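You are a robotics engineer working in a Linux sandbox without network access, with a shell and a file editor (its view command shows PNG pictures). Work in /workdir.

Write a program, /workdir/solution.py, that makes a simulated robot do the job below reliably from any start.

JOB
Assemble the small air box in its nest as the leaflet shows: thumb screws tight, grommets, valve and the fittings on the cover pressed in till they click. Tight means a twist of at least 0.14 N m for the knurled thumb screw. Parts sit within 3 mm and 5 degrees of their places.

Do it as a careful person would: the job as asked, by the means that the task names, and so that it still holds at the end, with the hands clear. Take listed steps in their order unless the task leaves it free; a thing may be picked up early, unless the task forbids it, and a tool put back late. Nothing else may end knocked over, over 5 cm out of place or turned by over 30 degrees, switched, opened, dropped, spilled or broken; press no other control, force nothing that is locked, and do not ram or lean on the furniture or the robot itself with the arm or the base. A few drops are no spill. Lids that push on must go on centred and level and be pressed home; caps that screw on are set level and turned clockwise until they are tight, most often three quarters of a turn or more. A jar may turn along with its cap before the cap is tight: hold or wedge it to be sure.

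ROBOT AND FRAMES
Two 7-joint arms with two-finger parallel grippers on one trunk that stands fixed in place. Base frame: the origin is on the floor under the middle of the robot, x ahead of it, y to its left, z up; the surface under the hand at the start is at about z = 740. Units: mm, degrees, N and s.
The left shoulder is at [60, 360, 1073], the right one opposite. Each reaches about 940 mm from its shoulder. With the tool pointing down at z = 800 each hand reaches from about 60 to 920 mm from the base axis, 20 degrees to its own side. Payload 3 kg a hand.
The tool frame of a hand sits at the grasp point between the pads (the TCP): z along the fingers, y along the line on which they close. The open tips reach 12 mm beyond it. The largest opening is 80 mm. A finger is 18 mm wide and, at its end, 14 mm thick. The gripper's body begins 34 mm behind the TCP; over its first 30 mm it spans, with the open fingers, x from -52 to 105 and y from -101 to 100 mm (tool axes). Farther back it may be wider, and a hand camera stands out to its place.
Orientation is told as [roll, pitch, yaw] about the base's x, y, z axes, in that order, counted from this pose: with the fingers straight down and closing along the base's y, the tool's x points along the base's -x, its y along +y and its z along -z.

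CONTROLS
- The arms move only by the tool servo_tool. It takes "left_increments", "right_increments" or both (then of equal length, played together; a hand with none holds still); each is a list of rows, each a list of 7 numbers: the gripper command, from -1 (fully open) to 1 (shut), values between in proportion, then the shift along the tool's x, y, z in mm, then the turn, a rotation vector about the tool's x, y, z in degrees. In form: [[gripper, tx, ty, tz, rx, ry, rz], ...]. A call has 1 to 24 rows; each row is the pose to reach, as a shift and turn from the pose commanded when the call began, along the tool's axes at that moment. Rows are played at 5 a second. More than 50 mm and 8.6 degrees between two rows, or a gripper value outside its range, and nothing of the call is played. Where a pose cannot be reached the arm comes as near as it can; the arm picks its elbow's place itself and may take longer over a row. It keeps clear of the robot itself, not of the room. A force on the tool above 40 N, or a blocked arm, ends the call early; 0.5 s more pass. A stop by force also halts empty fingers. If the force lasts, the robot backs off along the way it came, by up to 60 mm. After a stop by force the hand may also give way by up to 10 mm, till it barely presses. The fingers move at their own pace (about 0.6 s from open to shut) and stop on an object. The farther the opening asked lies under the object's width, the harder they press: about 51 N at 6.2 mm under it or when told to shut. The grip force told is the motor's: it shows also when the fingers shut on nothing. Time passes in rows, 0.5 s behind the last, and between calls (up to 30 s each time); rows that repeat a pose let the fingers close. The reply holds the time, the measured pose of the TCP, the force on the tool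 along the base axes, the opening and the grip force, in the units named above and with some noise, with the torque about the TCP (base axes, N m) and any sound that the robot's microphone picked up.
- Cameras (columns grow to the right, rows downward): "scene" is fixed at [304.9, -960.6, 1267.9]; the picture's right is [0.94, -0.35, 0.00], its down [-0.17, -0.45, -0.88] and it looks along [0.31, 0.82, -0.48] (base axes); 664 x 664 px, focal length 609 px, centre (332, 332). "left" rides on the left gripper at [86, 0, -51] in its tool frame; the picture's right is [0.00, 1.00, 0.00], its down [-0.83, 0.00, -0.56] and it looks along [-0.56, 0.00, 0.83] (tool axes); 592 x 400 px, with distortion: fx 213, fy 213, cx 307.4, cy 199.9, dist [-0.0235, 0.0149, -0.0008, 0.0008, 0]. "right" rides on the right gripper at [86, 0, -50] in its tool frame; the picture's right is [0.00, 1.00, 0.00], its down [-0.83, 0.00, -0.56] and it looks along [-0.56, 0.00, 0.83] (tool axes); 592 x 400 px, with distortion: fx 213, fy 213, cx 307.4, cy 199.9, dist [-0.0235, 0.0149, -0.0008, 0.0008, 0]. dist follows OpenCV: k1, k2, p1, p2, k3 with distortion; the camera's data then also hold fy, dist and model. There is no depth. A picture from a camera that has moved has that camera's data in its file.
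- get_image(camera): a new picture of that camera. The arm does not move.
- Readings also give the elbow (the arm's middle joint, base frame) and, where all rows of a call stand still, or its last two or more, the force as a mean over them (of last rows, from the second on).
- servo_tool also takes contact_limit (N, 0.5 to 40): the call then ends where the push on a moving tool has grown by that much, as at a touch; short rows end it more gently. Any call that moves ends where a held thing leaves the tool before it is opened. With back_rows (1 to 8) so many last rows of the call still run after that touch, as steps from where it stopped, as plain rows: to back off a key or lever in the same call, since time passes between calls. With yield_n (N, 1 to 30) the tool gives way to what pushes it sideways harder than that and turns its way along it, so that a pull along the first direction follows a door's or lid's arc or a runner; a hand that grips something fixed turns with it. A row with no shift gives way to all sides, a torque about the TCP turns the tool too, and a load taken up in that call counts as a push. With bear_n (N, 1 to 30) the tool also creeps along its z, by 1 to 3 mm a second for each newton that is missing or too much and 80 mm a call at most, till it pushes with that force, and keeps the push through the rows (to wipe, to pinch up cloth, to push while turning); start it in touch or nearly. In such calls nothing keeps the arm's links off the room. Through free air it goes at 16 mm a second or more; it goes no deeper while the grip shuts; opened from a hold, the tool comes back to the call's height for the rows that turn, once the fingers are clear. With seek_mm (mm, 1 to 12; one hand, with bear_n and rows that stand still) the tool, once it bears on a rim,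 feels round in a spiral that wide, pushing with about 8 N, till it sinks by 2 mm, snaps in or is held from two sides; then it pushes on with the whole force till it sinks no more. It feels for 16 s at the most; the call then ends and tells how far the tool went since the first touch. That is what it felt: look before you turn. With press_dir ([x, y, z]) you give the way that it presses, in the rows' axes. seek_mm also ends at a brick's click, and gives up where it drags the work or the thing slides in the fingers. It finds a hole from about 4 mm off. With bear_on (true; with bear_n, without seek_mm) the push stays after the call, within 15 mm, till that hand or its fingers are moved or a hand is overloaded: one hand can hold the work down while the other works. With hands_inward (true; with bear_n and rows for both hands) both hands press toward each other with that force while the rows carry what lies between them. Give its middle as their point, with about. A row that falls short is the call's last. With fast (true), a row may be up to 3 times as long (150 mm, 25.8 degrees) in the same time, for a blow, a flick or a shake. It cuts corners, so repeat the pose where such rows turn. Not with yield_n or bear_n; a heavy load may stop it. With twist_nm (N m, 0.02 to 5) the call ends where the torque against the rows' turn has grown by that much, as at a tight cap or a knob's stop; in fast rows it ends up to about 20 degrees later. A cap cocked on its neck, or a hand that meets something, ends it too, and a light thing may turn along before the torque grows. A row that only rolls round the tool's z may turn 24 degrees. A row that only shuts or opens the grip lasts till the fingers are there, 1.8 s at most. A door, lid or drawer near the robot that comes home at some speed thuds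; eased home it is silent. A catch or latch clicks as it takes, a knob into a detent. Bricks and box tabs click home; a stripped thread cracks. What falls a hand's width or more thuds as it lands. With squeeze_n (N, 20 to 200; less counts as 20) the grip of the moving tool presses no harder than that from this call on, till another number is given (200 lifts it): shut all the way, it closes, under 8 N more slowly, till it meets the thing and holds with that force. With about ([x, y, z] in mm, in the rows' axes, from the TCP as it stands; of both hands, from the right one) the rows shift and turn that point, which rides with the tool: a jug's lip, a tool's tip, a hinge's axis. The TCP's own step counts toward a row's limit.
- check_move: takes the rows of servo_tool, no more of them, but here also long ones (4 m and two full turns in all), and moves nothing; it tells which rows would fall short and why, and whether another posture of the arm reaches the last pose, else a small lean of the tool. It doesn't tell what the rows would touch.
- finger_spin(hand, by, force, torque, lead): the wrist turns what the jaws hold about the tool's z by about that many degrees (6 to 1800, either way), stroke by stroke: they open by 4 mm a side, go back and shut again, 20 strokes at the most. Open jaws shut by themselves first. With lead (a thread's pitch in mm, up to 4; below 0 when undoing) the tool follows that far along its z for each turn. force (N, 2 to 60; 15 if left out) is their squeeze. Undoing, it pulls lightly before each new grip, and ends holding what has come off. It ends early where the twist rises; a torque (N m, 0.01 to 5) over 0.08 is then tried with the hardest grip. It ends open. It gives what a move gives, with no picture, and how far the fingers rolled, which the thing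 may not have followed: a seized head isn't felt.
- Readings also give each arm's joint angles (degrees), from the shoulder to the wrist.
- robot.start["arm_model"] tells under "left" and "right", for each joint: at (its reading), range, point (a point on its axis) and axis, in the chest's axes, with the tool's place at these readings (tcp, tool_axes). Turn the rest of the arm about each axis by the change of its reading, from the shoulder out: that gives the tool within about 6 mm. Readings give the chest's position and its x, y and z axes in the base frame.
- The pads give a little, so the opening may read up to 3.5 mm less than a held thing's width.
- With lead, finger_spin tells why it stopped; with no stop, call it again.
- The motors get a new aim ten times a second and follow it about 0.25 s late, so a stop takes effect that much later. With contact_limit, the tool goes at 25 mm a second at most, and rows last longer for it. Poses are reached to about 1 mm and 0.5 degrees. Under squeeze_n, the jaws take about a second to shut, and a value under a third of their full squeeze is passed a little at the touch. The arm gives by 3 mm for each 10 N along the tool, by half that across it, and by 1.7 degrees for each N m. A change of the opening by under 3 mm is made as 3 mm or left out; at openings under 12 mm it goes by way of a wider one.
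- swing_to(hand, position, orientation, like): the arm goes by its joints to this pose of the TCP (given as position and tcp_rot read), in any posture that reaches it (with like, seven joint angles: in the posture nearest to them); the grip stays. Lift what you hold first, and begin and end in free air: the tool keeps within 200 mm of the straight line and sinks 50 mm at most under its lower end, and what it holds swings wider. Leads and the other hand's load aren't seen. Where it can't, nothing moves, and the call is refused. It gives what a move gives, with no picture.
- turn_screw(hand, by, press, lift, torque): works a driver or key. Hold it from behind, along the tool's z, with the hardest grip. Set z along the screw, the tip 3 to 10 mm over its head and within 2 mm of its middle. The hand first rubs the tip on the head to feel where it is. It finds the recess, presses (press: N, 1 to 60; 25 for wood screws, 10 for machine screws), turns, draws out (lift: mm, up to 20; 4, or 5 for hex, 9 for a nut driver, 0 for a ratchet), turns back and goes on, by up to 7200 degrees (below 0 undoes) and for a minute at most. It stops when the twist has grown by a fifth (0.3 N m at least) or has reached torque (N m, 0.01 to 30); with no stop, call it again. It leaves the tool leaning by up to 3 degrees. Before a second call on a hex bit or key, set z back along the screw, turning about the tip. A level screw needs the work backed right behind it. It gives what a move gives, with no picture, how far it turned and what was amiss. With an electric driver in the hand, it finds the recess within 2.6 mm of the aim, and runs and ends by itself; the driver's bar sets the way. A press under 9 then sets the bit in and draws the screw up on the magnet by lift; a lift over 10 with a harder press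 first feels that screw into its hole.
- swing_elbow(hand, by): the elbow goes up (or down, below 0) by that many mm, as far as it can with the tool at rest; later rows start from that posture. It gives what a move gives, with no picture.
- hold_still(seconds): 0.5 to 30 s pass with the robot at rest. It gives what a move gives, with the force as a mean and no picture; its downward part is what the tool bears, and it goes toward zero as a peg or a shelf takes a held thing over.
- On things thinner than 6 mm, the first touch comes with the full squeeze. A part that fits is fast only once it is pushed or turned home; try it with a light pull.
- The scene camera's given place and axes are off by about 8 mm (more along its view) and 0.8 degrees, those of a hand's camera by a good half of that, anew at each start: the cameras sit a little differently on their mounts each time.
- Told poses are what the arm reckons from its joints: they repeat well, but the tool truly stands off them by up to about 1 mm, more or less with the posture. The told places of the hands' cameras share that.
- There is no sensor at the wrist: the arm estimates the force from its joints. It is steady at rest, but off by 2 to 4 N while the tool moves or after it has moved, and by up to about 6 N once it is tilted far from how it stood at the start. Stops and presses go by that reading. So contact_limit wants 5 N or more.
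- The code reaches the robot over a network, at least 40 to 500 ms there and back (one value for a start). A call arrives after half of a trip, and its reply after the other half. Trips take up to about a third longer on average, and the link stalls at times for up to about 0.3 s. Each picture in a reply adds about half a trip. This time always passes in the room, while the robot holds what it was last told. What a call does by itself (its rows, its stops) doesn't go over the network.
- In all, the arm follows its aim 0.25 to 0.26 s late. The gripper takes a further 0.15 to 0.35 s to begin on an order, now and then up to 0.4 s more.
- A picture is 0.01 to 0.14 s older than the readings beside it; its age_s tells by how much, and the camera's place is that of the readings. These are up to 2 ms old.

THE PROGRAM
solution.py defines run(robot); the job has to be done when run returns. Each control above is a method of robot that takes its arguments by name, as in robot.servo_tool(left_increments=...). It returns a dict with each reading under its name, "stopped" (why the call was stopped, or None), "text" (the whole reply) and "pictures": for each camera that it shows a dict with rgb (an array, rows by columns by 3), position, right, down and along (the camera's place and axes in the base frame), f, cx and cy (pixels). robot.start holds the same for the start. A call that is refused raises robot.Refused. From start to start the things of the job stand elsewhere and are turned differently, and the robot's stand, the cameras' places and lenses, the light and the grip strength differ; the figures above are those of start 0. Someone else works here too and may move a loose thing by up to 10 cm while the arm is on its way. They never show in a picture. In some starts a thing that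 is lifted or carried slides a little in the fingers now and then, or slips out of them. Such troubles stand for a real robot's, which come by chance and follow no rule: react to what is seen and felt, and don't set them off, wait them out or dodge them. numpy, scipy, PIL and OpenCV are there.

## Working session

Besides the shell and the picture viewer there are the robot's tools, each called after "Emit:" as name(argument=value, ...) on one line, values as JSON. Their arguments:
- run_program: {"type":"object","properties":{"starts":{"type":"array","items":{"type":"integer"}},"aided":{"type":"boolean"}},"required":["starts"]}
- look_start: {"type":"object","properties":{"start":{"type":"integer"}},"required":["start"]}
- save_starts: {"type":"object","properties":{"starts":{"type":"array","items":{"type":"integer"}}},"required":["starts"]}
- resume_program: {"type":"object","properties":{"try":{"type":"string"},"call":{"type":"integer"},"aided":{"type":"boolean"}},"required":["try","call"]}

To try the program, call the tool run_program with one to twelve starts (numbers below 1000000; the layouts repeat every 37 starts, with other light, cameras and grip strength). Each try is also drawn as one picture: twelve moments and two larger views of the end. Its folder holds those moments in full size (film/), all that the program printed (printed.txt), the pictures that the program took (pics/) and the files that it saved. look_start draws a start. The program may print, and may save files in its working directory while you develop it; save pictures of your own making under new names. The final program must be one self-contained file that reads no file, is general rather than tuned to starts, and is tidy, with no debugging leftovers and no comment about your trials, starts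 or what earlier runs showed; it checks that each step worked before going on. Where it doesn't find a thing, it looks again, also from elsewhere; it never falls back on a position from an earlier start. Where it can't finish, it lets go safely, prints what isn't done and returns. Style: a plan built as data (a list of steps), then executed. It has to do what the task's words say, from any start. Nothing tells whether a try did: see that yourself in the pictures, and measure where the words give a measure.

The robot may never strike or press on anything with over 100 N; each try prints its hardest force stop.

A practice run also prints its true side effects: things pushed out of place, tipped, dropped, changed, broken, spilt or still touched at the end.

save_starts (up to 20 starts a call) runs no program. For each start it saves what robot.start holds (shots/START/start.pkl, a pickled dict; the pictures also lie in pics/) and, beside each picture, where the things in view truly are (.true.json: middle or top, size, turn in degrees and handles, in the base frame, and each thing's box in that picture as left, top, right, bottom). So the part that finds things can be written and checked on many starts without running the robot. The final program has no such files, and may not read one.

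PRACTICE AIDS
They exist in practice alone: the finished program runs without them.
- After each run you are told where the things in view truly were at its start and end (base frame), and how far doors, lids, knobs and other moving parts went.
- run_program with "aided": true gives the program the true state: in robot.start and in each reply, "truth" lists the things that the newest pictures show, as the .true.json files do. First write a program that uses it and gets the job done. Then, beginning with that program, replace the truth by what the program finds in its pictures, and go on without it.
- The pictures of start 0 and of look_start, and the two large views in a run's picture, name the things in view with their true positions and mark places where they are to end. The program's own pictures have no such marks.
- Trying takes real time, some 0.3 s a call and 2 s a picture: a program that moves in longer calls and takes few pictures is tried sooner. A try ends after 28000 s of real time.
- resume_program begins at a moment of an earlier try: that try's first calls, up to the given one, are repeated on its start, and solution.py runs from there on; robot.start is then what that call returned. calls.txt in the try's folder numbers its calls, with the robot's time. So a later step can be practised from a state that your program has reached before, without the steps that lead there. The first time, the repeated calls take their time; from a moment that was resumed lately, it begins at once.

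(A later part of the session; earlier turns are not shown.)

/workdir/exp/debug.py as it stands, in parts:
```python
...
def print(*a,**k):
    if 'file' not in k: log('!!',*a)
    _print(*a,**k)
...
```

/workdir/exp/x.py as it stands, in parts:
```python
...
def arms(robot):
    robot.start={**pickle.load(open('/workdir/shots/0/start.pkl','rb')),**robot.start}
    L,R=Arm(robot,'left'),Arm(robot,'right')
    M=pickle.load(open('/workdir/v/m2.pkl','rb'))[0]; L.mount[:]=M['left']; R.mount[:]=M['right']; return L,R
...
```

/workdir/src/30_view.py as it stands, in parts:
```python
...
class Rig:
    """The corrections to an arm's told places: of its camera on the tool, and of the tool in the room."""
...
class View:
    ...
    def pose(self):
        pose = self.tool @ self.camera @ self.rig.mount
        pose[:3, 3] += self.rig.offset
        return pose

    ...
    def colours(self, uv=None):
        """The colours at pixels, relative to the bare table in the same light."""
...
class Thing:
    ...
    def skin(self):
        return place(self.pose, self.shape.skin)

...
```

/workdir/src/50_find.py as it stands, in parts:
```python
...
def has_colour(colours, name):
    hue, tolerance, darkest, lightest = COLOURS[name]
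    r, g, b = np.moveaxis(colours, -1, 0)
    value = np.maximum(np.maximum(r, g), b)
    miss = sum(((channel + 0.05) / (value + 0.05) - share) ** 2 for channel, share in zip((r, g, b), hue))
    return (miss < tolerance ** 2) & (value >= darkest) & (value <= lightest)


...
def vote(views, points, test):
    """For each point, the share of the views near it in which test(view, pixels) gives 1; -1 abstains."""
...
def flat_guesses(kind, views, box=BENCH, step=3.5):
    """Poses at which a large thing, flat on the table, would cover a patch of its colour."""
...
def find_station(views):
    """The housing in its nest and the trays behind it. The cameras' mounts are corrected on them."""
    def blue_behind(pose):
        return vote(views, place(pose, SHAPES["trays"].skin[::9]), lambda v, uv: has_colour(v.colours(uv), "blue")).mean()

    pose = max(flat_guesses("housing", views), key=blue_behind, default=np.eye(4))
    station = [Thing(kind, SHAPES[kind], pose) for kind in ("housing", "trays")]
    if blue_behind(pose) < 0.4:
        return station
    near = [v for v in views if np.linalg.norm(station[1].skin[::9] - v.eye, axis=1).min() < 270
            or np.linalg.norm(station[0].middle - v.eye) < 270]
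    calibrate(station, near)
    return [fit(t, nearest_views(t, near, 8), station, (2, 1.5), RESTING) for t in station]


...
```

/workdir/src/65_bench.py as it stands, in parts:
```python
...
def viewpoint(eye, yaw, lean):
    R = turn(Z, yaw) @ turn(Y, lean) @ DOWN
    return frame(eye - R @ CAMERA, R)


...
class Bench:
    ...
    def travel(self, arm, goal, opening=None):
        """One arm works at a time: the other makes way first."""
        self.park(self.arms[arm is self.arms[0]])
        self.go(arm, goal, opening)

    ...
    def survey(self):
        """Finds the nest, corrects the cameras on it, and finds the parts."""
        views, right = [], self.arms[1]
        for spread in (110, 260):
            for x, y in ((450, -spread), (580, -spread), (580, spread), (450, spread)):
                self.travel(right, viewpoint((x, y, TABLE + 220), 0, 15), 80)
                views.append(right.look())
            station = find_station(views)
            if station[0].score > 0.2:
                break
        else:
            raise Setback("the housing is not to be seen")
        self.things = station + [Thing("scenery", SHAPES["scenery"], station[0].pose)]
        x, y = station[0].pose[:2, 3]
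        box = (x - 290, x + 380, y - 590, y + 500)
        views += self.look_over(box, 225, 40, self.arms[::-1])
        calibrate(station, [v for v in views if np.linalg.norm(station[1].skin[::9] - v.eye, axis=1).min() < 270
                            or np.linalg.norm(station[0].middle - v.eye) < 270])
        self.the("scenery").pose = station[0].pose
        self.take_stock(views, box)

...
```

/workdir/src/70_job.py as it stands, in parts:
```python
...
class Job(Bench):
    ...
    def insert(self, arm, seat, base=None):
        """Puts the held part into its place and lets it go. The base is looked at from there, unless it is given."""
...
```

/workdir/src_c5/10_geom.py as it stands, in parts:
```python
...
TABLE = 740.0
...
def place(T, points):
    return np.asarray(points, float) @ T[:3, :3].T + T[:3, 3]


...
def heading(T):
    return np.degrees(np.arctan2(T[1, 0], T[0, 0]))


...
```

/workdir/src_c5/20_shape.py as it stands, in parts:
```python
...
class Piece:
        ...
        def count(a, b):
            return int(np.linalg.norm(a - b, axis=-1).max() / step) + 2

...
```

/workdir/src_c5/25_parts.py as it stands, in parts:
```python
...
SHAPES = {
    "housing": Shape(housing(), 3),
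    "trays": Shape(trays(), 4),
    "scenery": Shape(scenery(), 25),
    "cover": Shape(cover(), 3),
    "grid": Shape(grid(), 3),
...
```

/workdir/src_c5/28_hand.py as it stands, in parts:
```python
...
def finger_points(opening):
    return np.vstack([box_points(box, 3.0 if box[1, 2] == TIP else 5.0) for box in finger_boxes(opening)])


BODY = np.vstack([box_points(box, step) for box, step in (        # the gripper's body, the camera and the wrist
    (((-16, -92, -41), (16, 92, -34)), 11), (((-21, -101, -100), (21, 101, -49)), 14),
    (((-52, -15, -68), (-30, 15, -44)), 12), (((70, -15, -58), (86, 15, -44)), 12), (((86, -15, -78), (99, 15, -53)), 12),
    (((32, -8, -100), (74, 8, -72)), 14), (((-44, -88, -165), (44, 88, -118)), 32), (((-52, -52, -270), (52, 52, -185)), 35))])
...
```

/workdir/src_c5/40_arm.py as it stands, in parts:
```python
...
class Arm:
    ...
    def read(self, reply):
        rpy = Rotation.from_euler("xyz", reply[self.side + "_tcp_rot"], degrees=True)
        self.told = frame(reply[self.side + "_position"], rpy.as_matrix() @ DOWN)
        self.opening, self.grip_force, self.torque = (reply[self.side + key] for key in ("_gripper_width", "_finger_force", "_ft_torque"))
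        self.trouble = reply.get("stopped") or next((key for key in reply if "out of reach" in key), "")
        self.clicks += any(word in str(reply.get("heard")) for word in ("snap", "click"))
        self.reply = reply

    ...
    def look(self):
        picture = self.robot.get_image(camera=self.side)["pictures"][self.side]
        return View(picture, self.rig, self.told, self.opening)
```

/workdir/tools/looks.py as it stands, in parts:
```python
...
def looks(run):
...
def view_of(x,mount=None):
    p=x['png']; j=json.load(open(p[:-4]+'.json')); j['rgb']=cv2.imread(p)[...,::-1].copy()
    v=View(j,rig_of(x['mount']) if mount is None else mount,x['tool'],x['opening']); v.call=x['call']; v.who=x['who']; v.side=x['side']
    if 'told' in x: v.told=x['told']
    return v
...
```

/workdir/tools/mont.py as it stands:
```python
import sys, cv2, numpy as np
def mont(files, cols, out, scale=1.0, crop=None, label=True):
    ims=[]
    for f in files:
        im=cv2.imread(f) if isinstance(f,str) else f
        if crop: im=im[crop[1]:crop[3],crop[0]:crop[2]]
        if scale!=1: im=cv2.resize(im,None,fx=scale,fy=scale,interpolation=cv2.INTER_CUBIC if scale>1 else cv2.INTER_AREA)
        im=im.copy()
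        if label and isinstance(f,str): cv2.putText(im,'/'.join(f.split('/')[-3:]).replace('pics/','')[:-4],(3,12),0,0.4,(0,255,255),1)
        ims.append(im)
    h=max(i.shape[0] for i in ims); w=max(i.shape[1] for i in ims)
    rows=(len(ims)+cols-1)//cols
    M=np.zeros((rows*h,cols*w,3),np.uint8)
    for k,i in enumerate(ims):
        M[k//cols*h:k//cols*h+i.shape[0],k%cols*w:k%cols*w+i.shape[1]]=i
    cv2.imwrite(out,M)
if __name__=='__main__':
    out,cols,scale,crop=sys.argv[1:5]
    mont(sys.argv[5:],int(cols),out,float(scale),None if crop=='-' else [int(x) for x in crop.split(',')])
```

```bash
cd /workdir && cat runs/025_start0/log.txt | head -20; echo; awk '/STEP 8 /,0' runs/025_start1/log.txt | cut -c1-220 | head -220
```

```text
[13 16s] !! survey: no way for the right hand
[26 30s] !! survey: no way for the right hand
[39 45s] !! survey: no way for the right hand
[52 60s] !! survey: no way for the right hand
[65 76s] !! survey: no way for the right hand
[78 91s] !! survey: no way for the right hand
[91 106s] !! survey: no way for the right hand
[104 121s] !! survey: no way for the right hand
[105 123s] mounts (array([0., 0., 0.]), array([0., 0., 0.]), array([0., 0., 0.])) (array([0., 0., 0.]), array([0., 0., 0.]), array([0., 0., 0.]))
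[106 126s] !! FAILED at -1 t=126 cpu=6 mem=145

[391 629s] STEP 8 fit_part grid cpu 36
[398 642s]   measured grid[642.4 303.8 744.3] t0 s0.53 local [-354.    82.5    4.3] moved 1.1 0 (was s0.51)
[398 642s]   way L w11/25 d0y-72-u0y-90 t0 (0.3)
[400 647s]     sighted housing [ 0.2 -0.5  0.3] -0.0 s0.71 n1
[406 657s]     feel 0.3 z754.5 xy[-0.  -0.4] 
[409 660s]     load [-0.8  0.1  0.2] [-0.1  0.5 -0.1] s0.44 w11.1 gf38.6
[409 660s]   insert
[412 664s]     load [0.1 0.3 0. ] [0.4 0.  0.1] s0.49 w11.1 gf38.5
[416 672s]     feel 0.4 z788.8 xy[0.3 0.1] 
[418 674s]   released at [ 0.4  0.6 33.8] tilt 0.2
[425 686s]     sighted housing [ 0.5 -0.5  0.2] 0.0 s0.61 n3
[425 686s]   seat ok [ 0.3 -0.2 -0.4] tilt 0.3 yaw -0.2
[426 687s] STEP 9 fit_part filter cpu 37
[434 707s]   measured filter[446.8 254.6 758.3] t0 s0.67 local [-304.8 -113.1   18.3] moved 0.2 0 (was s0.71)
[434 707s]   way R w10/24 u0y-117-d0y90 t0 (0.2)
[436 710s]     sighted housing [ 0.6 -0.8  0.6] -0.0 s0.71 n1
[441 721s]     feel 0.8 z776.4 xy[ 0.3 -0.2] 
[442 721s]      stopped: stopped in row 1 (right hand): the force on the tool passed its limit at 40 N (the readings are from after the stop); the commanded pose is now the measured one
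[444 723s]     load [-0.1  0.5  0.2] [ 0.5 -0.2 -0.1] s0.73 w11.5 gf38.4
[444 723s]   insert
[447 730s]     load [ 0.1 -0.2  0. ] [-0.1  0.1 -0. ] s0.72 w11.5 gf38.0
[451 737s]     feel 0.8 z821.2 xy[ 0.4 -0.2] 
[453 739s]   released at [ 0.9  0.9 44.9] tilt 0.2
[460 752s]     sighted housing [ 0.7 -0.6  0. ] -0.0 s0.60 n3
[460 752s]   seat ok [0.3 1.4 0.7] tilt 0.2 yaw -180.0
[461 753s] STEP 10 fit_part cover cpu 39
[467 763s]   measured cover[ 424.3 -340.2  769.6] t0 s0.62 local [ 290.  -135.6   29.6] moved 0.8 0 (was s0.67)
[467 763s]   way R w44/58 u15y77-u15y-180 t0 (0.3)
[469 766s]     sighted housing [ 0.5 -0.4 -0.3] -0.0 s0.64 n1
[475 777s]     feel -0.1 z793.9 xy[0.6 0.1] 
[478 780s]     load [ 0.3 -0.  -0.3] [ 0.2 -0.5 -0.3] s0.66 w45.8 gf48.2
[478 780s]   insert
[481 785s]     load [-0.2  0.   0.3] [-0.   0.   0.2] s0.63 w45.8 gf47.9
[483 789s]     feel 1.7 z856.8 xy[-0.   0.9] touch
[485 791s]   released at [-0.7  0.5 63.6] tilt 0.2
[492 800s]     sighted housing [ 0.6 -0.3  0.1] -0.1 s0.57 n3
[492 800s]   seat ok [-1.1 -0.4  0.2] tilt 0.1 yaw 0.2
[493 801s] STEP 11 fit_part screw cpu 40
[502 821s]   measured screw[747.8  21.3 765.1] t0 s0.64 local [-71.5 187.9  25.1] moved 0.6 0 (was s0.68)
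[502 821s]   way L w21/35 d0y-30-u0y-135 t0 (0.1)
[508 832s]     feel -0.1 z786.8 xy[ 0.3 -0. ] 
[511 835s]     load [-0.1 -0.1  0.2] [0.  0.6 0. ] s0.61 w20.8 gf35.9
[511 835s]   insert
[514 841s]     load [0.2 0.1 0.3] [0.  1.3 0. ] s0.59 w20.8 gf35.6
[514 841s]     sighted cover [0.4 0.  0.3] 0.0 s0.53 n1
[518 844s]     load [ 0.1  0.  -0.2] [ 0.2 -0.2  0. ] s0.62 w20.8 gf35.7
[518 844s]     sighted cover [ 0.2 -0.2  0.5] 0.0 s0.53 n1
[522 851s]     feel -0.1 z846.2 xy[-0.2 -0.7] touch
[524 853s]   released at [69.4 76.9 62.6] tilt 0.3
[525 854s] STEP 12 run_down screw cpu 42
[527 856s]     sighted cover [ 0.2 -0.6  0.4] 0.2 s0.58 n1
[531 862s]     feel -0.6 z845.8 xy[-0.7 -0. ] 
[532 924s]     spin 980.0 z844.9
[533 986s]     spin 900.0 z843.5
[534 986s]      stopped: the twist at the wrist rose to the torque asked for
[534 1010s]     spin 111.0 z843.7
[536 1012s] STEP 13 fit_part screw cpu 43
[544 1031s]   measured screw[672.7 -72.2 764.8] t5 s0.64 local [ 22.  112.8  24.8] moved 0.7 1 (was s0.64)
[544 1031s]   way R w21/35 d10y-180-d15y-135 t0 (0.2)
[552 1046s]     feel -0.2 z786.2 xy[0.2 0.1] 
[555 1049s]     load [ 0.1  0.2 -0.2] [-0.2 -0.   0.1] s0.72 w20.6 gf36.1
[555 1049s]   insert
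[558 1053s]     load [-0.2 -0.1 -0.1] [-0.6  1.4  0.2] s0.74 w20.6 gf36.7
[558 1053s]     sighted cover [ 0.  -0.4  0.6] -0.2 s0.49 n1
[562 1056s]     load [-0.2  0.1  0.1] [-0.1  0.4  0. ] s0.69 w20.6 gf36.2
[562 1056s]     sighted cover [-0.1 -0.2  0.5] -0.1 s0.53 n1
[566 1062s]     feel -0.4 z844.9 xy[ 0.4 -0.4] 
[568 1065s]   released at [-70.3 -77.3  62.3] tilt 0.1
[569 1066s] STEP 14 run_down screw cpu 44
[572 1068s]     sighted cover [-0.1 -0.1  0.7] -0.0 s0.50 n1
[576 1074s]     feel -0.7 z845.7 xy[0.3 0.1] 
[577 1140s]     spin 1210.0 z844.0
[578 1140s]      stopped: the twist at the wrist rose to the torque asked for
[578 1208s]     spin 774.0 z842.7
[580 1209s] STEP 15 fit_part screw cpu 45
[591 1235s]   measured screw[772.9 216.3 747.9] t75 s0.46 local [-266.5  213.     7.9] moved 1.0 1 (was s0.54)
[591 1235s]   way L w21/35 u14r14y-164-u75y180 t0 (2.4)
[599 1252s]     feel -0.6 z760.7 xy[0.1 0.5] 
[602 1255s]     load [-0.2 -0.2  0.6] [-0.   1.3 -0.1] s0.70 w20.6 gf38.1
[602 1255s]   insert
[605 1262s]     load [-0.6  0.2 -0.8] [-0.1 -3.9 -0.4] s0.61 w20.6 gf37.3
[605 1262s]     sighted cover [-0.1 -1.4  0.5] -0.0 s0.52 n1
[609 1266s]     load [-0.3 -0.1 -0.3] [ 0.1 -1.5  0.3] s0.73 w20.6 gf37.8
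[609 1266s]     sighted cover [-0.3 -1.1  0.5] -0.2 s0.52 n1
[613 1271s]     feel 10.8 z851.3 xy[0.4 0.3] touch
[614 1271s]      stopped: stopped in row 3 (left hand): it sank and bears again, or is held from two sides; the commanded pose is now the measured one
[614 1276s]     bear(10, 3){'seek_mm': 3} d[  0.5  -1.  -11.7] z839.6 F[0.9 0.8 1.2]
[616 1279s]   released at [ 70.7 -76.6  61.7] tilt 0.6
[617 1279s] STEP 16 run_down screw cpu 46
[621 1287s]     sighted cover [-0.6 -2.   0.4] 0.3 s0.51 n1
[625 1293s]     feel 0.1 z845.6 xy[-0.5 -0.2] 
[626 1358s]     spin 1170.0 z844.0
[627 1358s]      stopped: the twist at the wrist rose to the torque asked for
[627 1427s]     spin 826.0 z843.7
[629 1428s] STEP 17 fit_part screw cpu 47
[638 1448s]   measured screw[ 888.5 -347.6  747.9] t75 s0.47 local [297.5 328.6   7.9] moved 0.5 0 (was s0.48)
[638 1448s]   way None
[638 1448s] !! fit_part: there is no way to grip the screw
[647 1464s]   measured screw[ 888.6 -347.7  747.9] t75 s0.49 local [297.5 328.7   7.9] moved 0.1 0 (was s0.47)
[647 1464s]   way None
[647 1464s] !! fit_part: there is no way to grip the screw
[655 1481s]   measured screw[ 888.7 -347.5  747.9] t75 s0.50 local [297.4 328.8   7.9] moved 0.2 0 (was s0.49)
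[655 1481s]   way None
[655 1481s] !! fit_part: there is no way to grip the screw
[664 1498s]   measured screw[ 888.6 -347.7  747.9] t75 s0.49 local [297.6 328.7   7.9] moved 0.2 0 (was s0.50)
[664 1498s]   way None
[664 1498s] !! fit_part: there is no way to grip the screw
[672 1514s]   measured screw[ 888.7 -347.7  747.9] t75 s0.51 local [297.5 328.8   7.9] moved 0.1 0 (was s0.49)
[672 1514s]   way None
[672 1514s] !! fit_part: there is no way to grip the screw
[681 1531s]   measured screw[ 888.3 -347.7  747.9] t75 s0.51 local [297.5 328.4   7.9] moved 0.4 0 (was s0.51)
[681 1531s]   way None
[681 1531s] !! fit_part: there is no way to grip the screw
[689 1548s]   measured screw[ 888.5 -347.7  747.9] t75 s0.49 local [297.6 328.6   7.9] moved 0.2 0 (was s0.51)
[689 1548s]   way None
[689 1548s] !! fit_part: there is no way to grip the screw
[698 1565s]   measured screw[ 888.5 -348.   747.9] t75 s0.47 local [297.8 328.6   7.9] moved 0.3 0 (was s0.49)
[698 1565s]   way None
[698 1565s] !! fit_part: there is no way to grip the screw
[700 1573s] !! FAILED at 17 t=1573 cpu=81 mem=328
```

View /workdir/runs/025_start1/film.png

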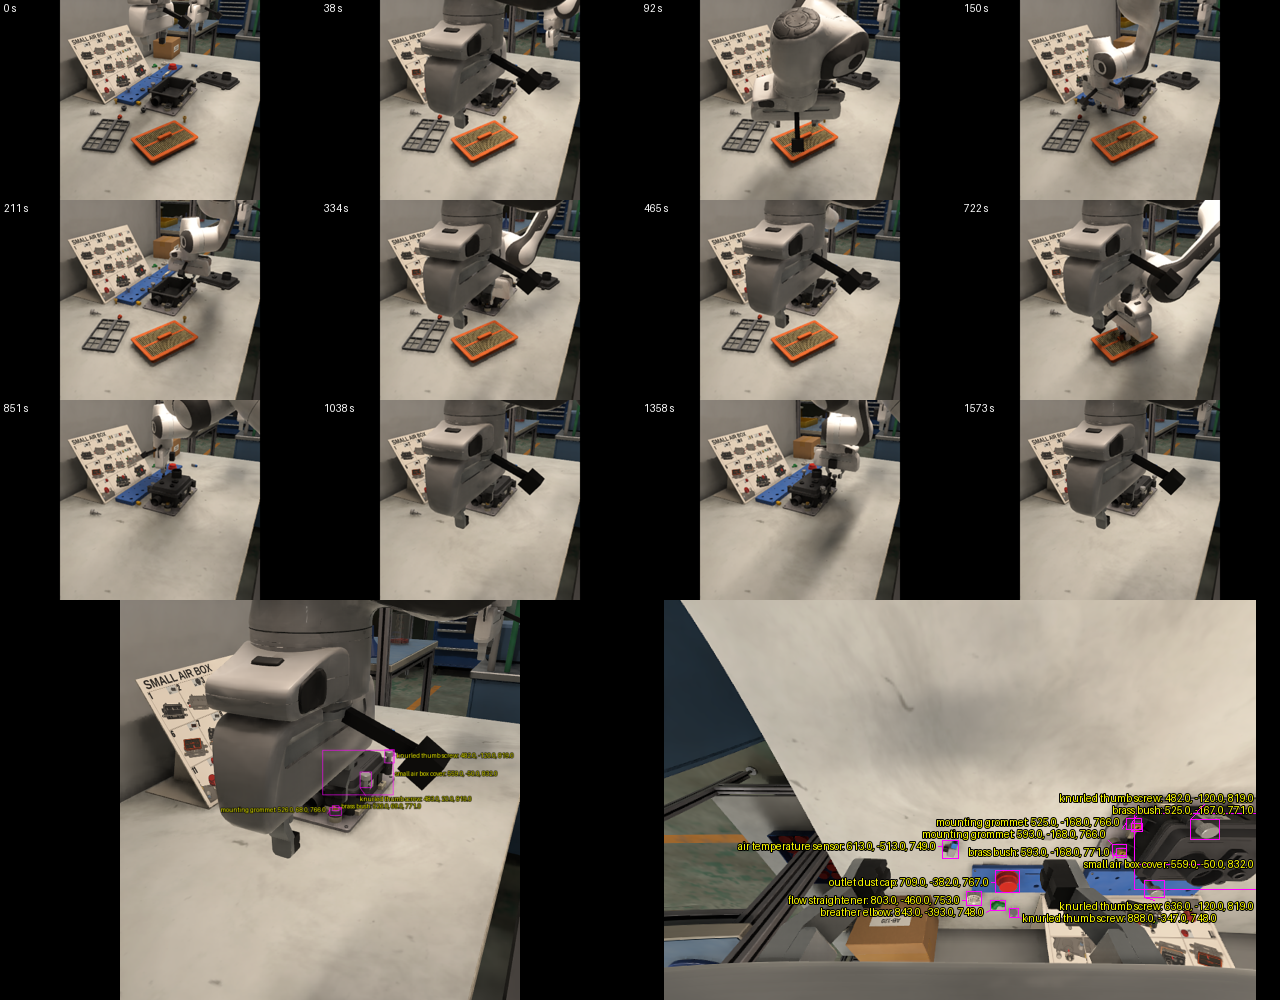

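```bash
cd /workdir/tools && export OMP_NUM_THREADS=1 OPENBLAS_NUM_THREADS=1 && cat dev.py && python3 - <<'EOF'
from looks import *
for r in ('025_start0','025_start5'):
    L=looks(r)[:8]
    print([(x['call'],x['tool'][:3,3].round()) for x in L])
    rig=Rig()
    V=[view_of(x,rig) for x in L[:4]]
    st=find_station(V); print([(t.kind,t.pose[:3,3],heading(t.pose),t.score) for t in st], rig.mount[:3,3], rig.offset)
    cv2.imwrite(f'/workdir/v/{r}.png',np.vstack([np.hstack([v.rgb for v in V[:2]]),np.hstack([v.rgb for v in V[2:]])])[...,::-1])
EOF
```

```text
import sys,pickle,glob,time,re; sys.path.insert(0,'/workdir/tools')
from mont import mont
for _f in sorted(glob.glob('/workdir/src/[1-8]*.py')): exec(compile(open(_f).read(),_f,'exec'))
np.set_printoptions(precision=2,suppress=True,linewidth=170)
def load_views(path,mounts=None):
    mounts=mounts or {'left':Rig(),'right':Rig()}; out=[]
    for d in pickle.load(open(path,'rb')):
        v=View(d,mounts[d['side']],frame(d['p'],d['Rt']),d['w']); v.tag=d['tag']; v.side=d['side']; v.raw=d; out.append(v)
    return out,mounts
def overlay(view,things,others=(),focus=None,size=300,pad=1.35,gain=1.0,s=None):
    t=focus or things[0]; uv=view.project(t.skin); uv=uv.clip([0,0],view.rgb.shape[1::-1]); c=(uv.min(0)+uv.max(0))/2; h=max(np.ptp(uv,axis=0).max()/2*pad,12)
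    if s: c=np.array(view.rgb.shape[1::-1])/2; k=s; sz=(int(2*c[0]*s),int(2*c[1]*s))
    else: k=size/2/h; sz=(size,size)
    M=np.array([[k,0,sz[0]/2-k*c[0]],[0,k,sz[1]/2-k*c[1]]])
    im=cv2.warpAffine((255*(view.rgb[...,::-1]/255.)**(1/gain)).astype('u1'),M,sz,flags=cv2.INTER_CUBIC)
    for t in things:
        i,w=seen_edges(t,view,[o for o in list(others)+list(things) if o is not t])
        for p in view.project(place(t.pose,t.shape.points[i]))@M[:,:2].T+M[:,2]:
            cv2.circle(im,tuple(np.round(p*8).astype(int)),7,(255,0,255) if t.kind in('elbow',) else (0,255,0),-1,cv2.LINE_AA,3)
    return im
def near_views(t,views,k=8,dmax=260):
    l=[(np.linalg.norm(v.eye-t.middle),n) for n,v in enumerate(views) if v.shows(t.skin[::7]).mean()>(0.8 if t.shape.radius<45 else 0.4)]
    return [views[n] for d,n in sorted(l)[:k] if d<dmax]
class D:
    def __init__(s,d): s.__dict__.update(d)
def refine(models,reaches=(4,3,3,2,2,1.5,1.5),mounts=(),pr=1.0,quiet=False):
    """models: list of (make,P,fixed,step,[(thing,views,stiff,others)]). Optimises dimensions, poses and (optionally) mounts."""
    from scipy.spatial import cKDTree
    for reach in reaches:
        prior=[]; blocks=[]
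        for make,P,fixed,step,inst in models:
            keys=[k for k in P if k not in fixed]
            raw=lambda P:np.vstack([p.edges(step) for p in make(D(P)) if p.drawn])
            sh=Shape(make(D(P)),step); r0=raw(P); idx=cKDTree(r0[:,:12]).query(np.c_[sh.points,sh.tangents,sh.face1,sh.face2])[1]; dP=[]
            for k in keys:
                for e in (1e-5,-1e-5):
                    r=raw({**P,k:P[k]+e})
                    if len(r)==len(r0): break
                dP.append((r[idx,:3]-r0[idx,:3])/e if len(r)==len(r0) else 0*sh.points)
            dP=np.stack(dP,-1) if keys else np.zeros((len(idx),3,0))
            k0=len(prior); prior+=[pr]*len(keys); ii=[]
            for t,vs,s,o in inst: t.shape=sh; ii.append(len(prior)); prior+=list(s)
            blocks.append((keys,dP,k0,ii))
        m0=len(prior); prior+=([.5]*3+[20.]*3)*len(mounts); prior=np.array(prior); rows=[]
        for (make,P,fixed,step,inst),(keys,dP,k0,ii) in zip(models,blocks):
            for (t,vs,_,oth),n in zip(inst,ii):
                for v in vs:
                    i,w=seen_edges(t,v,oth)
                    if len(i)<6: continue
                    pts,sl,off,st=match_edges(t,v,i,reach); J=np.zeros((len(i),len(prior)),'f4'); J[:,n:n+6]=motion_rows(pts,sl,t.middle)
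                    J[:,k0:k0+len(keys)]=np.einsum('ni,nik->nk',sl@t.pose[:3,:3],dP[i])
                    for j,m in enumerate(mounts):
                        if v.mount is m: J[:,m0+6*j:m0+6*j+6]=-motion_rows(place(inverse(v.pose),pts),sl@v.pose[:3,:3],0)
                    rows.append((J,off,w*st))
        J,off,w=map(np.concatenate,zip(*rows)); x=robust_solve(J,off,w,max(.7*reach,1),prior)
        for (make,P,fixed,step,inst),(keys,dP,k0,ii) in zip(models,blocks):
            for (t,_,_,_),n in zip(inst,ii): t.pose=nudged(t.pose,x[n:n+6],t.middle)
            for k,d in zip(keys,x[k0:]): P[k]+=d
        for j,m in enumerate(mounts): m[:]=m@nudged(np.eye(4),x[m0+6*j:m0+6*j+6],np.zeros(3))
    for make,P,fixed,step,inst in models:
        sh=Shape(make(D(P)),step)
        for t,vs,s,o in inst: t.shape=sh; t.score=fit(t,vs,o,(1.5,),s).score
        if quiet: continue
        print(inst[0][0].kind,' '.join(f'{k}={v:.1f}' for k,v in P.items()))
        for t,_,_,_ in inst: print('   ',t.pose[:3,3],'mid',t.middle,'yaw %.1f tilt %.1f score %.2f'%(heading(t.pose),tilt(t.pose),t.score))
    for m in mounts: print('mount',m[:3,3],rotvec(m[:3,:3]))
    print('median off %.2f'%np.median(abs(off[w>0.3])))
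def mk(kind,make,P,pose,step=1.5): return Thing(kind,Shape(make(D(P)),step),pose)
def survey_path(s):
    return sorted(p[:-9]+'views.pkl' for p in glob.glob(f'/workdir/runs/*_start{s}/start.pkl'))[0]
def truth_of(V):
    out=[]
    for v in V:
        t=v.raw.get('truth') or []; t=t['things'] if isinstance(t,dict) else t
        for x in t:
            if not any(o['name']==x['name'] and np.linalg.norm(np.subtract(o['centre'],x['centre']))<4 for o in out): out.append(x)
    return out
def mosaic(V,z=740,s=0.6,box=(250,1080,-720,720)):
    xs=np.arange(box[1],box[0],-1/s); ys=np.arange(box[3],box[2],-1/s); P=np.stack([*np.meshgrid(xs,ys,indexing='ij'),np.full((len(xs),len(ys)),z)],-1)
    im=np.zeros(P.shape,'u1'); best=np.full(P.shape[:2],1e9)
    for v in V:
        uv=v.project(P).astype('f4'); d=np.where((cv2.remap(v.free,uv,None,0)>0)&((P-v.eye)@v.pose[:3,2]>20),np.linalg.norm(P-v.eye,axis=-1),1e9); m=d<best; best[m]=d[m]; im[m]=cv2.remap(v.rgb,uv,None,1)[m][:,::-1]
    return im
def survey(s):
    M,W=pickle.load(open(f'/workdir/v/large{s}.pkl','rb')); V,M=load_views(survey_path(s),{k:rig_of(m) for k,m in M.items()})
    return V,M,[Thing(k,SHAPES[k],T,1) for k,T in W]

def rig_of(m):
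    r=Rig()
    if isinstance(m,tuple): r.mount,r.offset=m
    else: r.mount=m
    return r
[(3, array([ 520., -109.,  889.])), (5, array([ 650., -111.,  888.])), (7, array([650., 110., 889.])), (9, array([520., 110., 889.])), (11, array([ 520., -261.,  889.])), (13, array([ 650., -259.,  889.])), (16, array([ 520., -110.,  889.])), (18, array([ 651., -110.,  888.]))]
[('housing', array([610. , -46.5, 740. ]), np.float64(-91.99999999999999), 0.0), ('trays', array([610. , -46.5, 740. ]), np.float64(-91.99999999999999), 0.0)] [0. 0. 0.] [0. 0. 0.]
[(3, array([ 519., -110.,  889.])), (5, array([ 651., -110.,  889.])), (7, array([651., 110., 889.])), (9, array([520., 110., 889.])), (11, array([ 520., -260.,  890.])), (13, array([ 650., -260.,  889.])), (16, array([ 520., -110.,  889.])), (18, array([ 650., -111.,  889.]))]
[('housing', array([617.,  -1., 740.]), np.float64(-87.99999999999999), 0.0), ('trays', array([617.,  -1., 740.]), np.float64(-87.99999999999999), 0.0)] [0. 0. 0.] [0. 0. 0.]
```

View /workdir/v/025_start0.png

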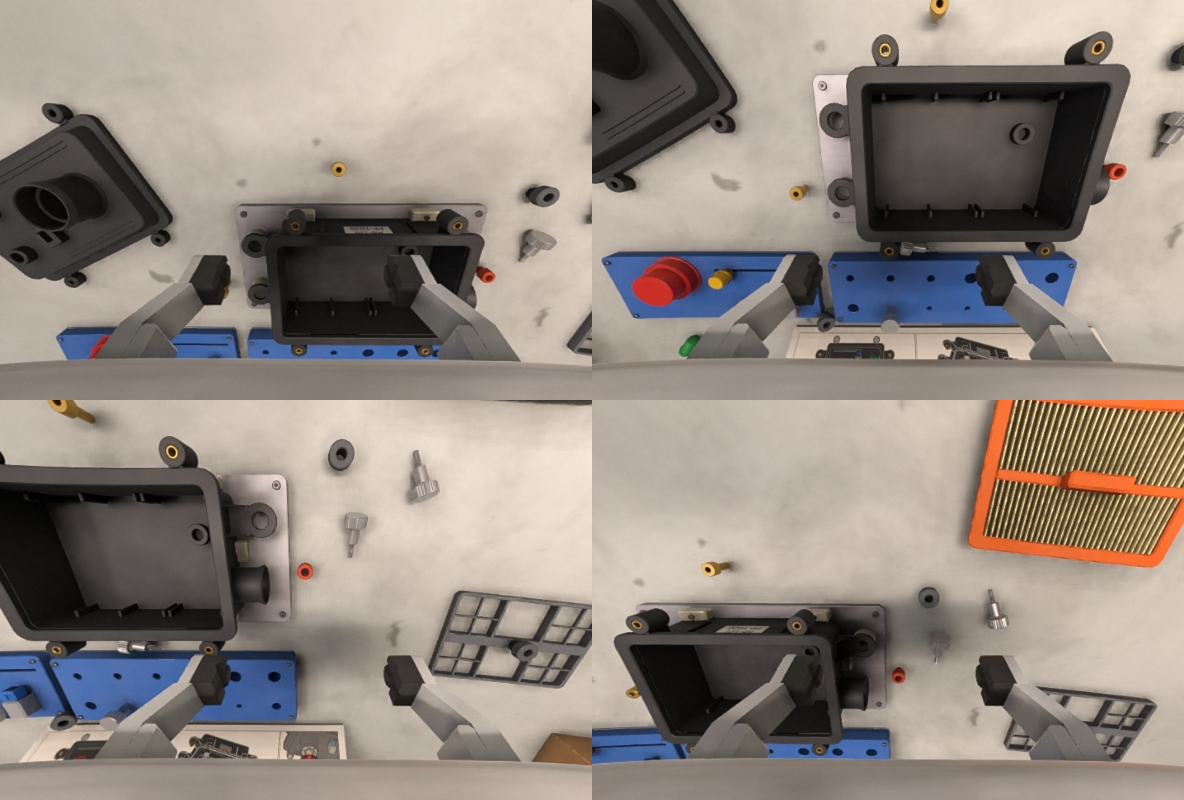

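```bash
cd /workdir/tools && export OMP_NUM_THREADS=1 OPENBLAS_NUM_THREADS=1 && python3 - <<'EOF'
from looks import *
for r in ('025_start0','025_start5','025_start1'):
    L=looks(r)[:8]
    rig=Rig()
    V=[view_of(x,rig) for x in L[:4]]
    for pose in flat_guesses('housing',V):
        P=place(pose,SHAPES['trays'].skin[::9])
        print(r,pose[:3,3],round(heading(pose)),vote(V,P,lambda v, uv: has_colour(v.colours(uv), "blue")).mean().round(2), (vote(V,P,lambda v,uv:np.ones(len(uv)))>0).mean().round(2))
EOF
```

```text
025_start0 [610.  -46.5 740. ] 88 0.0 0.99
025_start0 [610.  -46.5 740. ] -92 0.34 0.68
025_start0 [ 540. -316.  740.] 124 0.0 0.08
025_start0 [ 540. -316.  740.] -56 0.05 0.52
025_start0 [666. 279. 740.] 88 0.0 0.46
025_start0 [666. 279. 740.] -92 0.14 0.63
025_start0 [792.   51.5 740. ] 116 0.02 1.0
025_start0 [792.   51.5 740. ] -64 0.0 0.04
025_start5 [617.  -1. 740.] 92 0.0 0.93
025_start5 [617.  -1. 740.] -88 0.37 0.71
025_start5 [ 473.5 -274.   740. ] 44 0.0 0.74
025_start5 [ 473.5 -274.   740. ] -136 0.0 0.31
025_start5 [690.5 324.5 740. ] 176 0.06 0.83
025_start5 [690.5 324.5 740. ] -4 0.0 0.0
025_start1 [557.5 -50.  740. ] 92 0.0 0.73
025_start1 [557.5 -50.  740. ] -88 0.42 0.79
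025_start1 [ 463.  -291.5  740. ] 0 0.14 0.91
025_start1 [ 463.  -291.5  740. ] 180 0.0 0.02
025_start1 [ 795.5 -106.   740. ] 108 0.07 1.0
025_start1 [ 795.5 -106.   740. ] -72 0.0 0.01
025_start1 [760.5  23.5 740. ] 88 0.0 0.91
025_start1 [760.5  23.5 740. ] -92 0.0 0.06
```

```bash
cd /workdir && python3 - <<'EOF'
def sub(f,a,b,n=1):
    s=open(f).read(); assert s.count(a)>=1,(f,a); open(f,'w').write(s.replace(a,b) if n==0 else s.replace(a,b,n))
sub('src/50_find.py',"if blue_behind(pose) < 0.4:","if blue_behind(pose) < 0.2:")
sub('src/65_bench.py',"""        views, right = [], self.arms[1]
        for spread in (110, 260):
            for x, y in ((450, -spread), (580, -spread), (580, spread), (450, spread)):
                self.travel(right, viewpoint((x, y, TABLE + 220), 0, 15), 80)
                views.append(right.look())
""","""        views = []
        for arm, ys in ((self.arms[1], (-110, 110)), (self.arms[0], (330, 50)), (self.arms[1], (-330, -50))):
            for x, y in ((480, ys[0]), (610, ys[0]), (610, ys[1]), (480, ys[1])):
                self.travel(arm, viewpoint((x, y, TABLE + 220), 0, 15), 80)
                views.append(arm.look())
""")
EOF
cat tools/plan.py; cat tools/case.py; cat tools/all.sh; python3 -c "
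import sys; sys.path.insert(0,'tools')
from dev import *
print(len(BODY),len(finger_points(30)),{k:len(s.skin) for k,s in SHAPES.items()})"
```

```text
import sys; sys.path.insert(0,'/workdir/tools')
from dev import *
from types import SimpleNamespace as NS
SEATS=[('grommet',[flat(*a,17) for a in EARS],3),('bush',[flat(*a,18.5) for a in EARS],7),('valve',[flat(*VALVE_BOSS,12)],1),('baffle',[flat(-18,0,11)],1),('grid',[flat(0,0,33.7)],1),('filter',[flat(0,0,44)],1),('cover',[flat(0,0,63.1)],1),
('screw',[flat(*a,62.5) for a in LUGS],1),('bung',[flat(*BUNG_BOSS,87.1)],2),('elbow',[flat(*ELBOW_BOSS,87.1,180)],2),('sensor',[flat(*SENSOR_BOSS,88.2,-90)],2),('straightener',[flat(*TUBE,107)],2),('cap',[flat(*TUBE,111.2)],2)]
def desc(T):
    R=T[:3,:3]; l=angle(R[:,2],-Z); return f"{'u' if R[2,0]>0 else 'd'}{l:.0f}"+(f"r{abs(angle(R[:,1],Z)-90):.0f}" if abs(R[2,1])>.1 else '')
for s in map(int,sys.argv[1:]):
    W=[Thing(k,SHAPES[k],T,1) for k,T in pickle.load(open(f'v/large{s}.pkl','rb'))[1]]; W.append(Thing('scenery',SHAPES['scenery'],W[0].pose)); W+=[Thing(k,SHAPES[k],T,sc) for k,T,sc in pickle.load(open(f'v/small{s}.pkl','rb'))]
    st=pickle.load(open(survey_path(s)[:-9]+'start.pkl','rb')); arms=[NS(chain=Chain(st,side)) for side in('left','right')]; H=W[0].pose; t0=time.process_time(); out=[]; done=[]
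    for kind,seats,loose in SEATS:
        seats=list(seats)
        while seats:
            parts=[t for t in W if t.kind==kind and t not in done]
            if not parts: out.append('none '+kind); break
            relief=Relief(W); starts=[site(t,arms,relief) for t in parts]; ends=[site(Thing(kind,SHAPES[kind],shifted(H@T,loose*Z)),arms,relief) for T in seats]
            way=cheapest_way(starts,ends)
            if not way or way[0].price>5:
                stops=[site(t,arms,relief,slack=LEANING) for spot in free_spots(kind,arms,relief,(H[0,3]-260,H[0,3]+100,H[1,3]-450,H[1,3]+450),2) for t in resting(kind,spot)]
                way=cheapest_way(starts,ends,stops)
                if not way or way[0].price>6: starts=[site(t,arms,relief,slack=ASKEW) for t in parts]; way=cheapest_way(starts,ends,stops); out.append('*')
            if not way: out.append(f'FAIL {kind} {place(inverse(H),parts[0].middle).round()} t{tilt(parts[0].pose):.0f} {[np.isfinite(x.prices).sum() for x in starts+ends]}'); W.remove(parts[0]); seats.pop(); continue
            t=way[0].start.thing
            if len(way)>2 or max(m.price for m in way)>5.5: out.append(f'{kind[:4]} {place(inverse(H),t.middle).round()} t{tilt(t.pose):.0f}:'+'>'.join(f'w{m.width:.0f}{desc(m.take)}-{desc(m.give)}({m.price:.1f})' for m in way))
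            t.pose=H@seats.pop(ends.index(way[-1].end)); done.append(t)
    print(s,'%.0fs'%(time.process_time()-t0),' | '.join(out),flush=True)
import sys; sys.path.insert(0,'/workdir/tools')
from dev import *
ims=[]
for a in sys.argv[1:]:
    s,x,y=map(int,a.split(',')); V,M,W=survey(s); H=W[0].pose; F=[Thing(k,SHAPES[k],T,sc) for k,T,sc in pickle.load(open(f'v/small{s}.pkl','rb'))]
    p=place(H,(x,y,10)); t=min(F,key=lambda t:np.linalg.norm(t.middle-p)); print(s,t.kind,t.middle.round(),'axis',t.pose[:3,2],'H',H[:2,3].round())
    v=nearest_views(t,V,1,W)[0]; im=overlay(v,[t],W,size=300,pad=3.5,gain=1.3); cv2.putText(im,a,(2,12),0,0.45,(0,255,255),1); ims.append(im)
mont(ims,5,'v/b.png',1)
export OMP_NUM_THREADS=1 OPENBLAS_NUM_THREADS=1; cd /workdir; (python3 $1 $(seq 0 2 36) > /tmp/o1 2>&1 &  python3 $1 $(seq 1 2 36) >/tmp/o2 2>&1; wait); cat /tmp/o1 /tmp/o2 | sort -n -s | tr -s ' '
656 748 {'housing': 29144, 'trays': 11660, 'scenery': 4461, 'cover': 12617, 'grid': 5678, 'filter': 10498, 'baffle': 1528, 'grommet': 514, 'bush': 286, 'valve': 250, 'screw': 646, 'bung': 390, 'straightener': 1126, 'cap': 2038, 'elbow': 654, 'sensor': 833}
```

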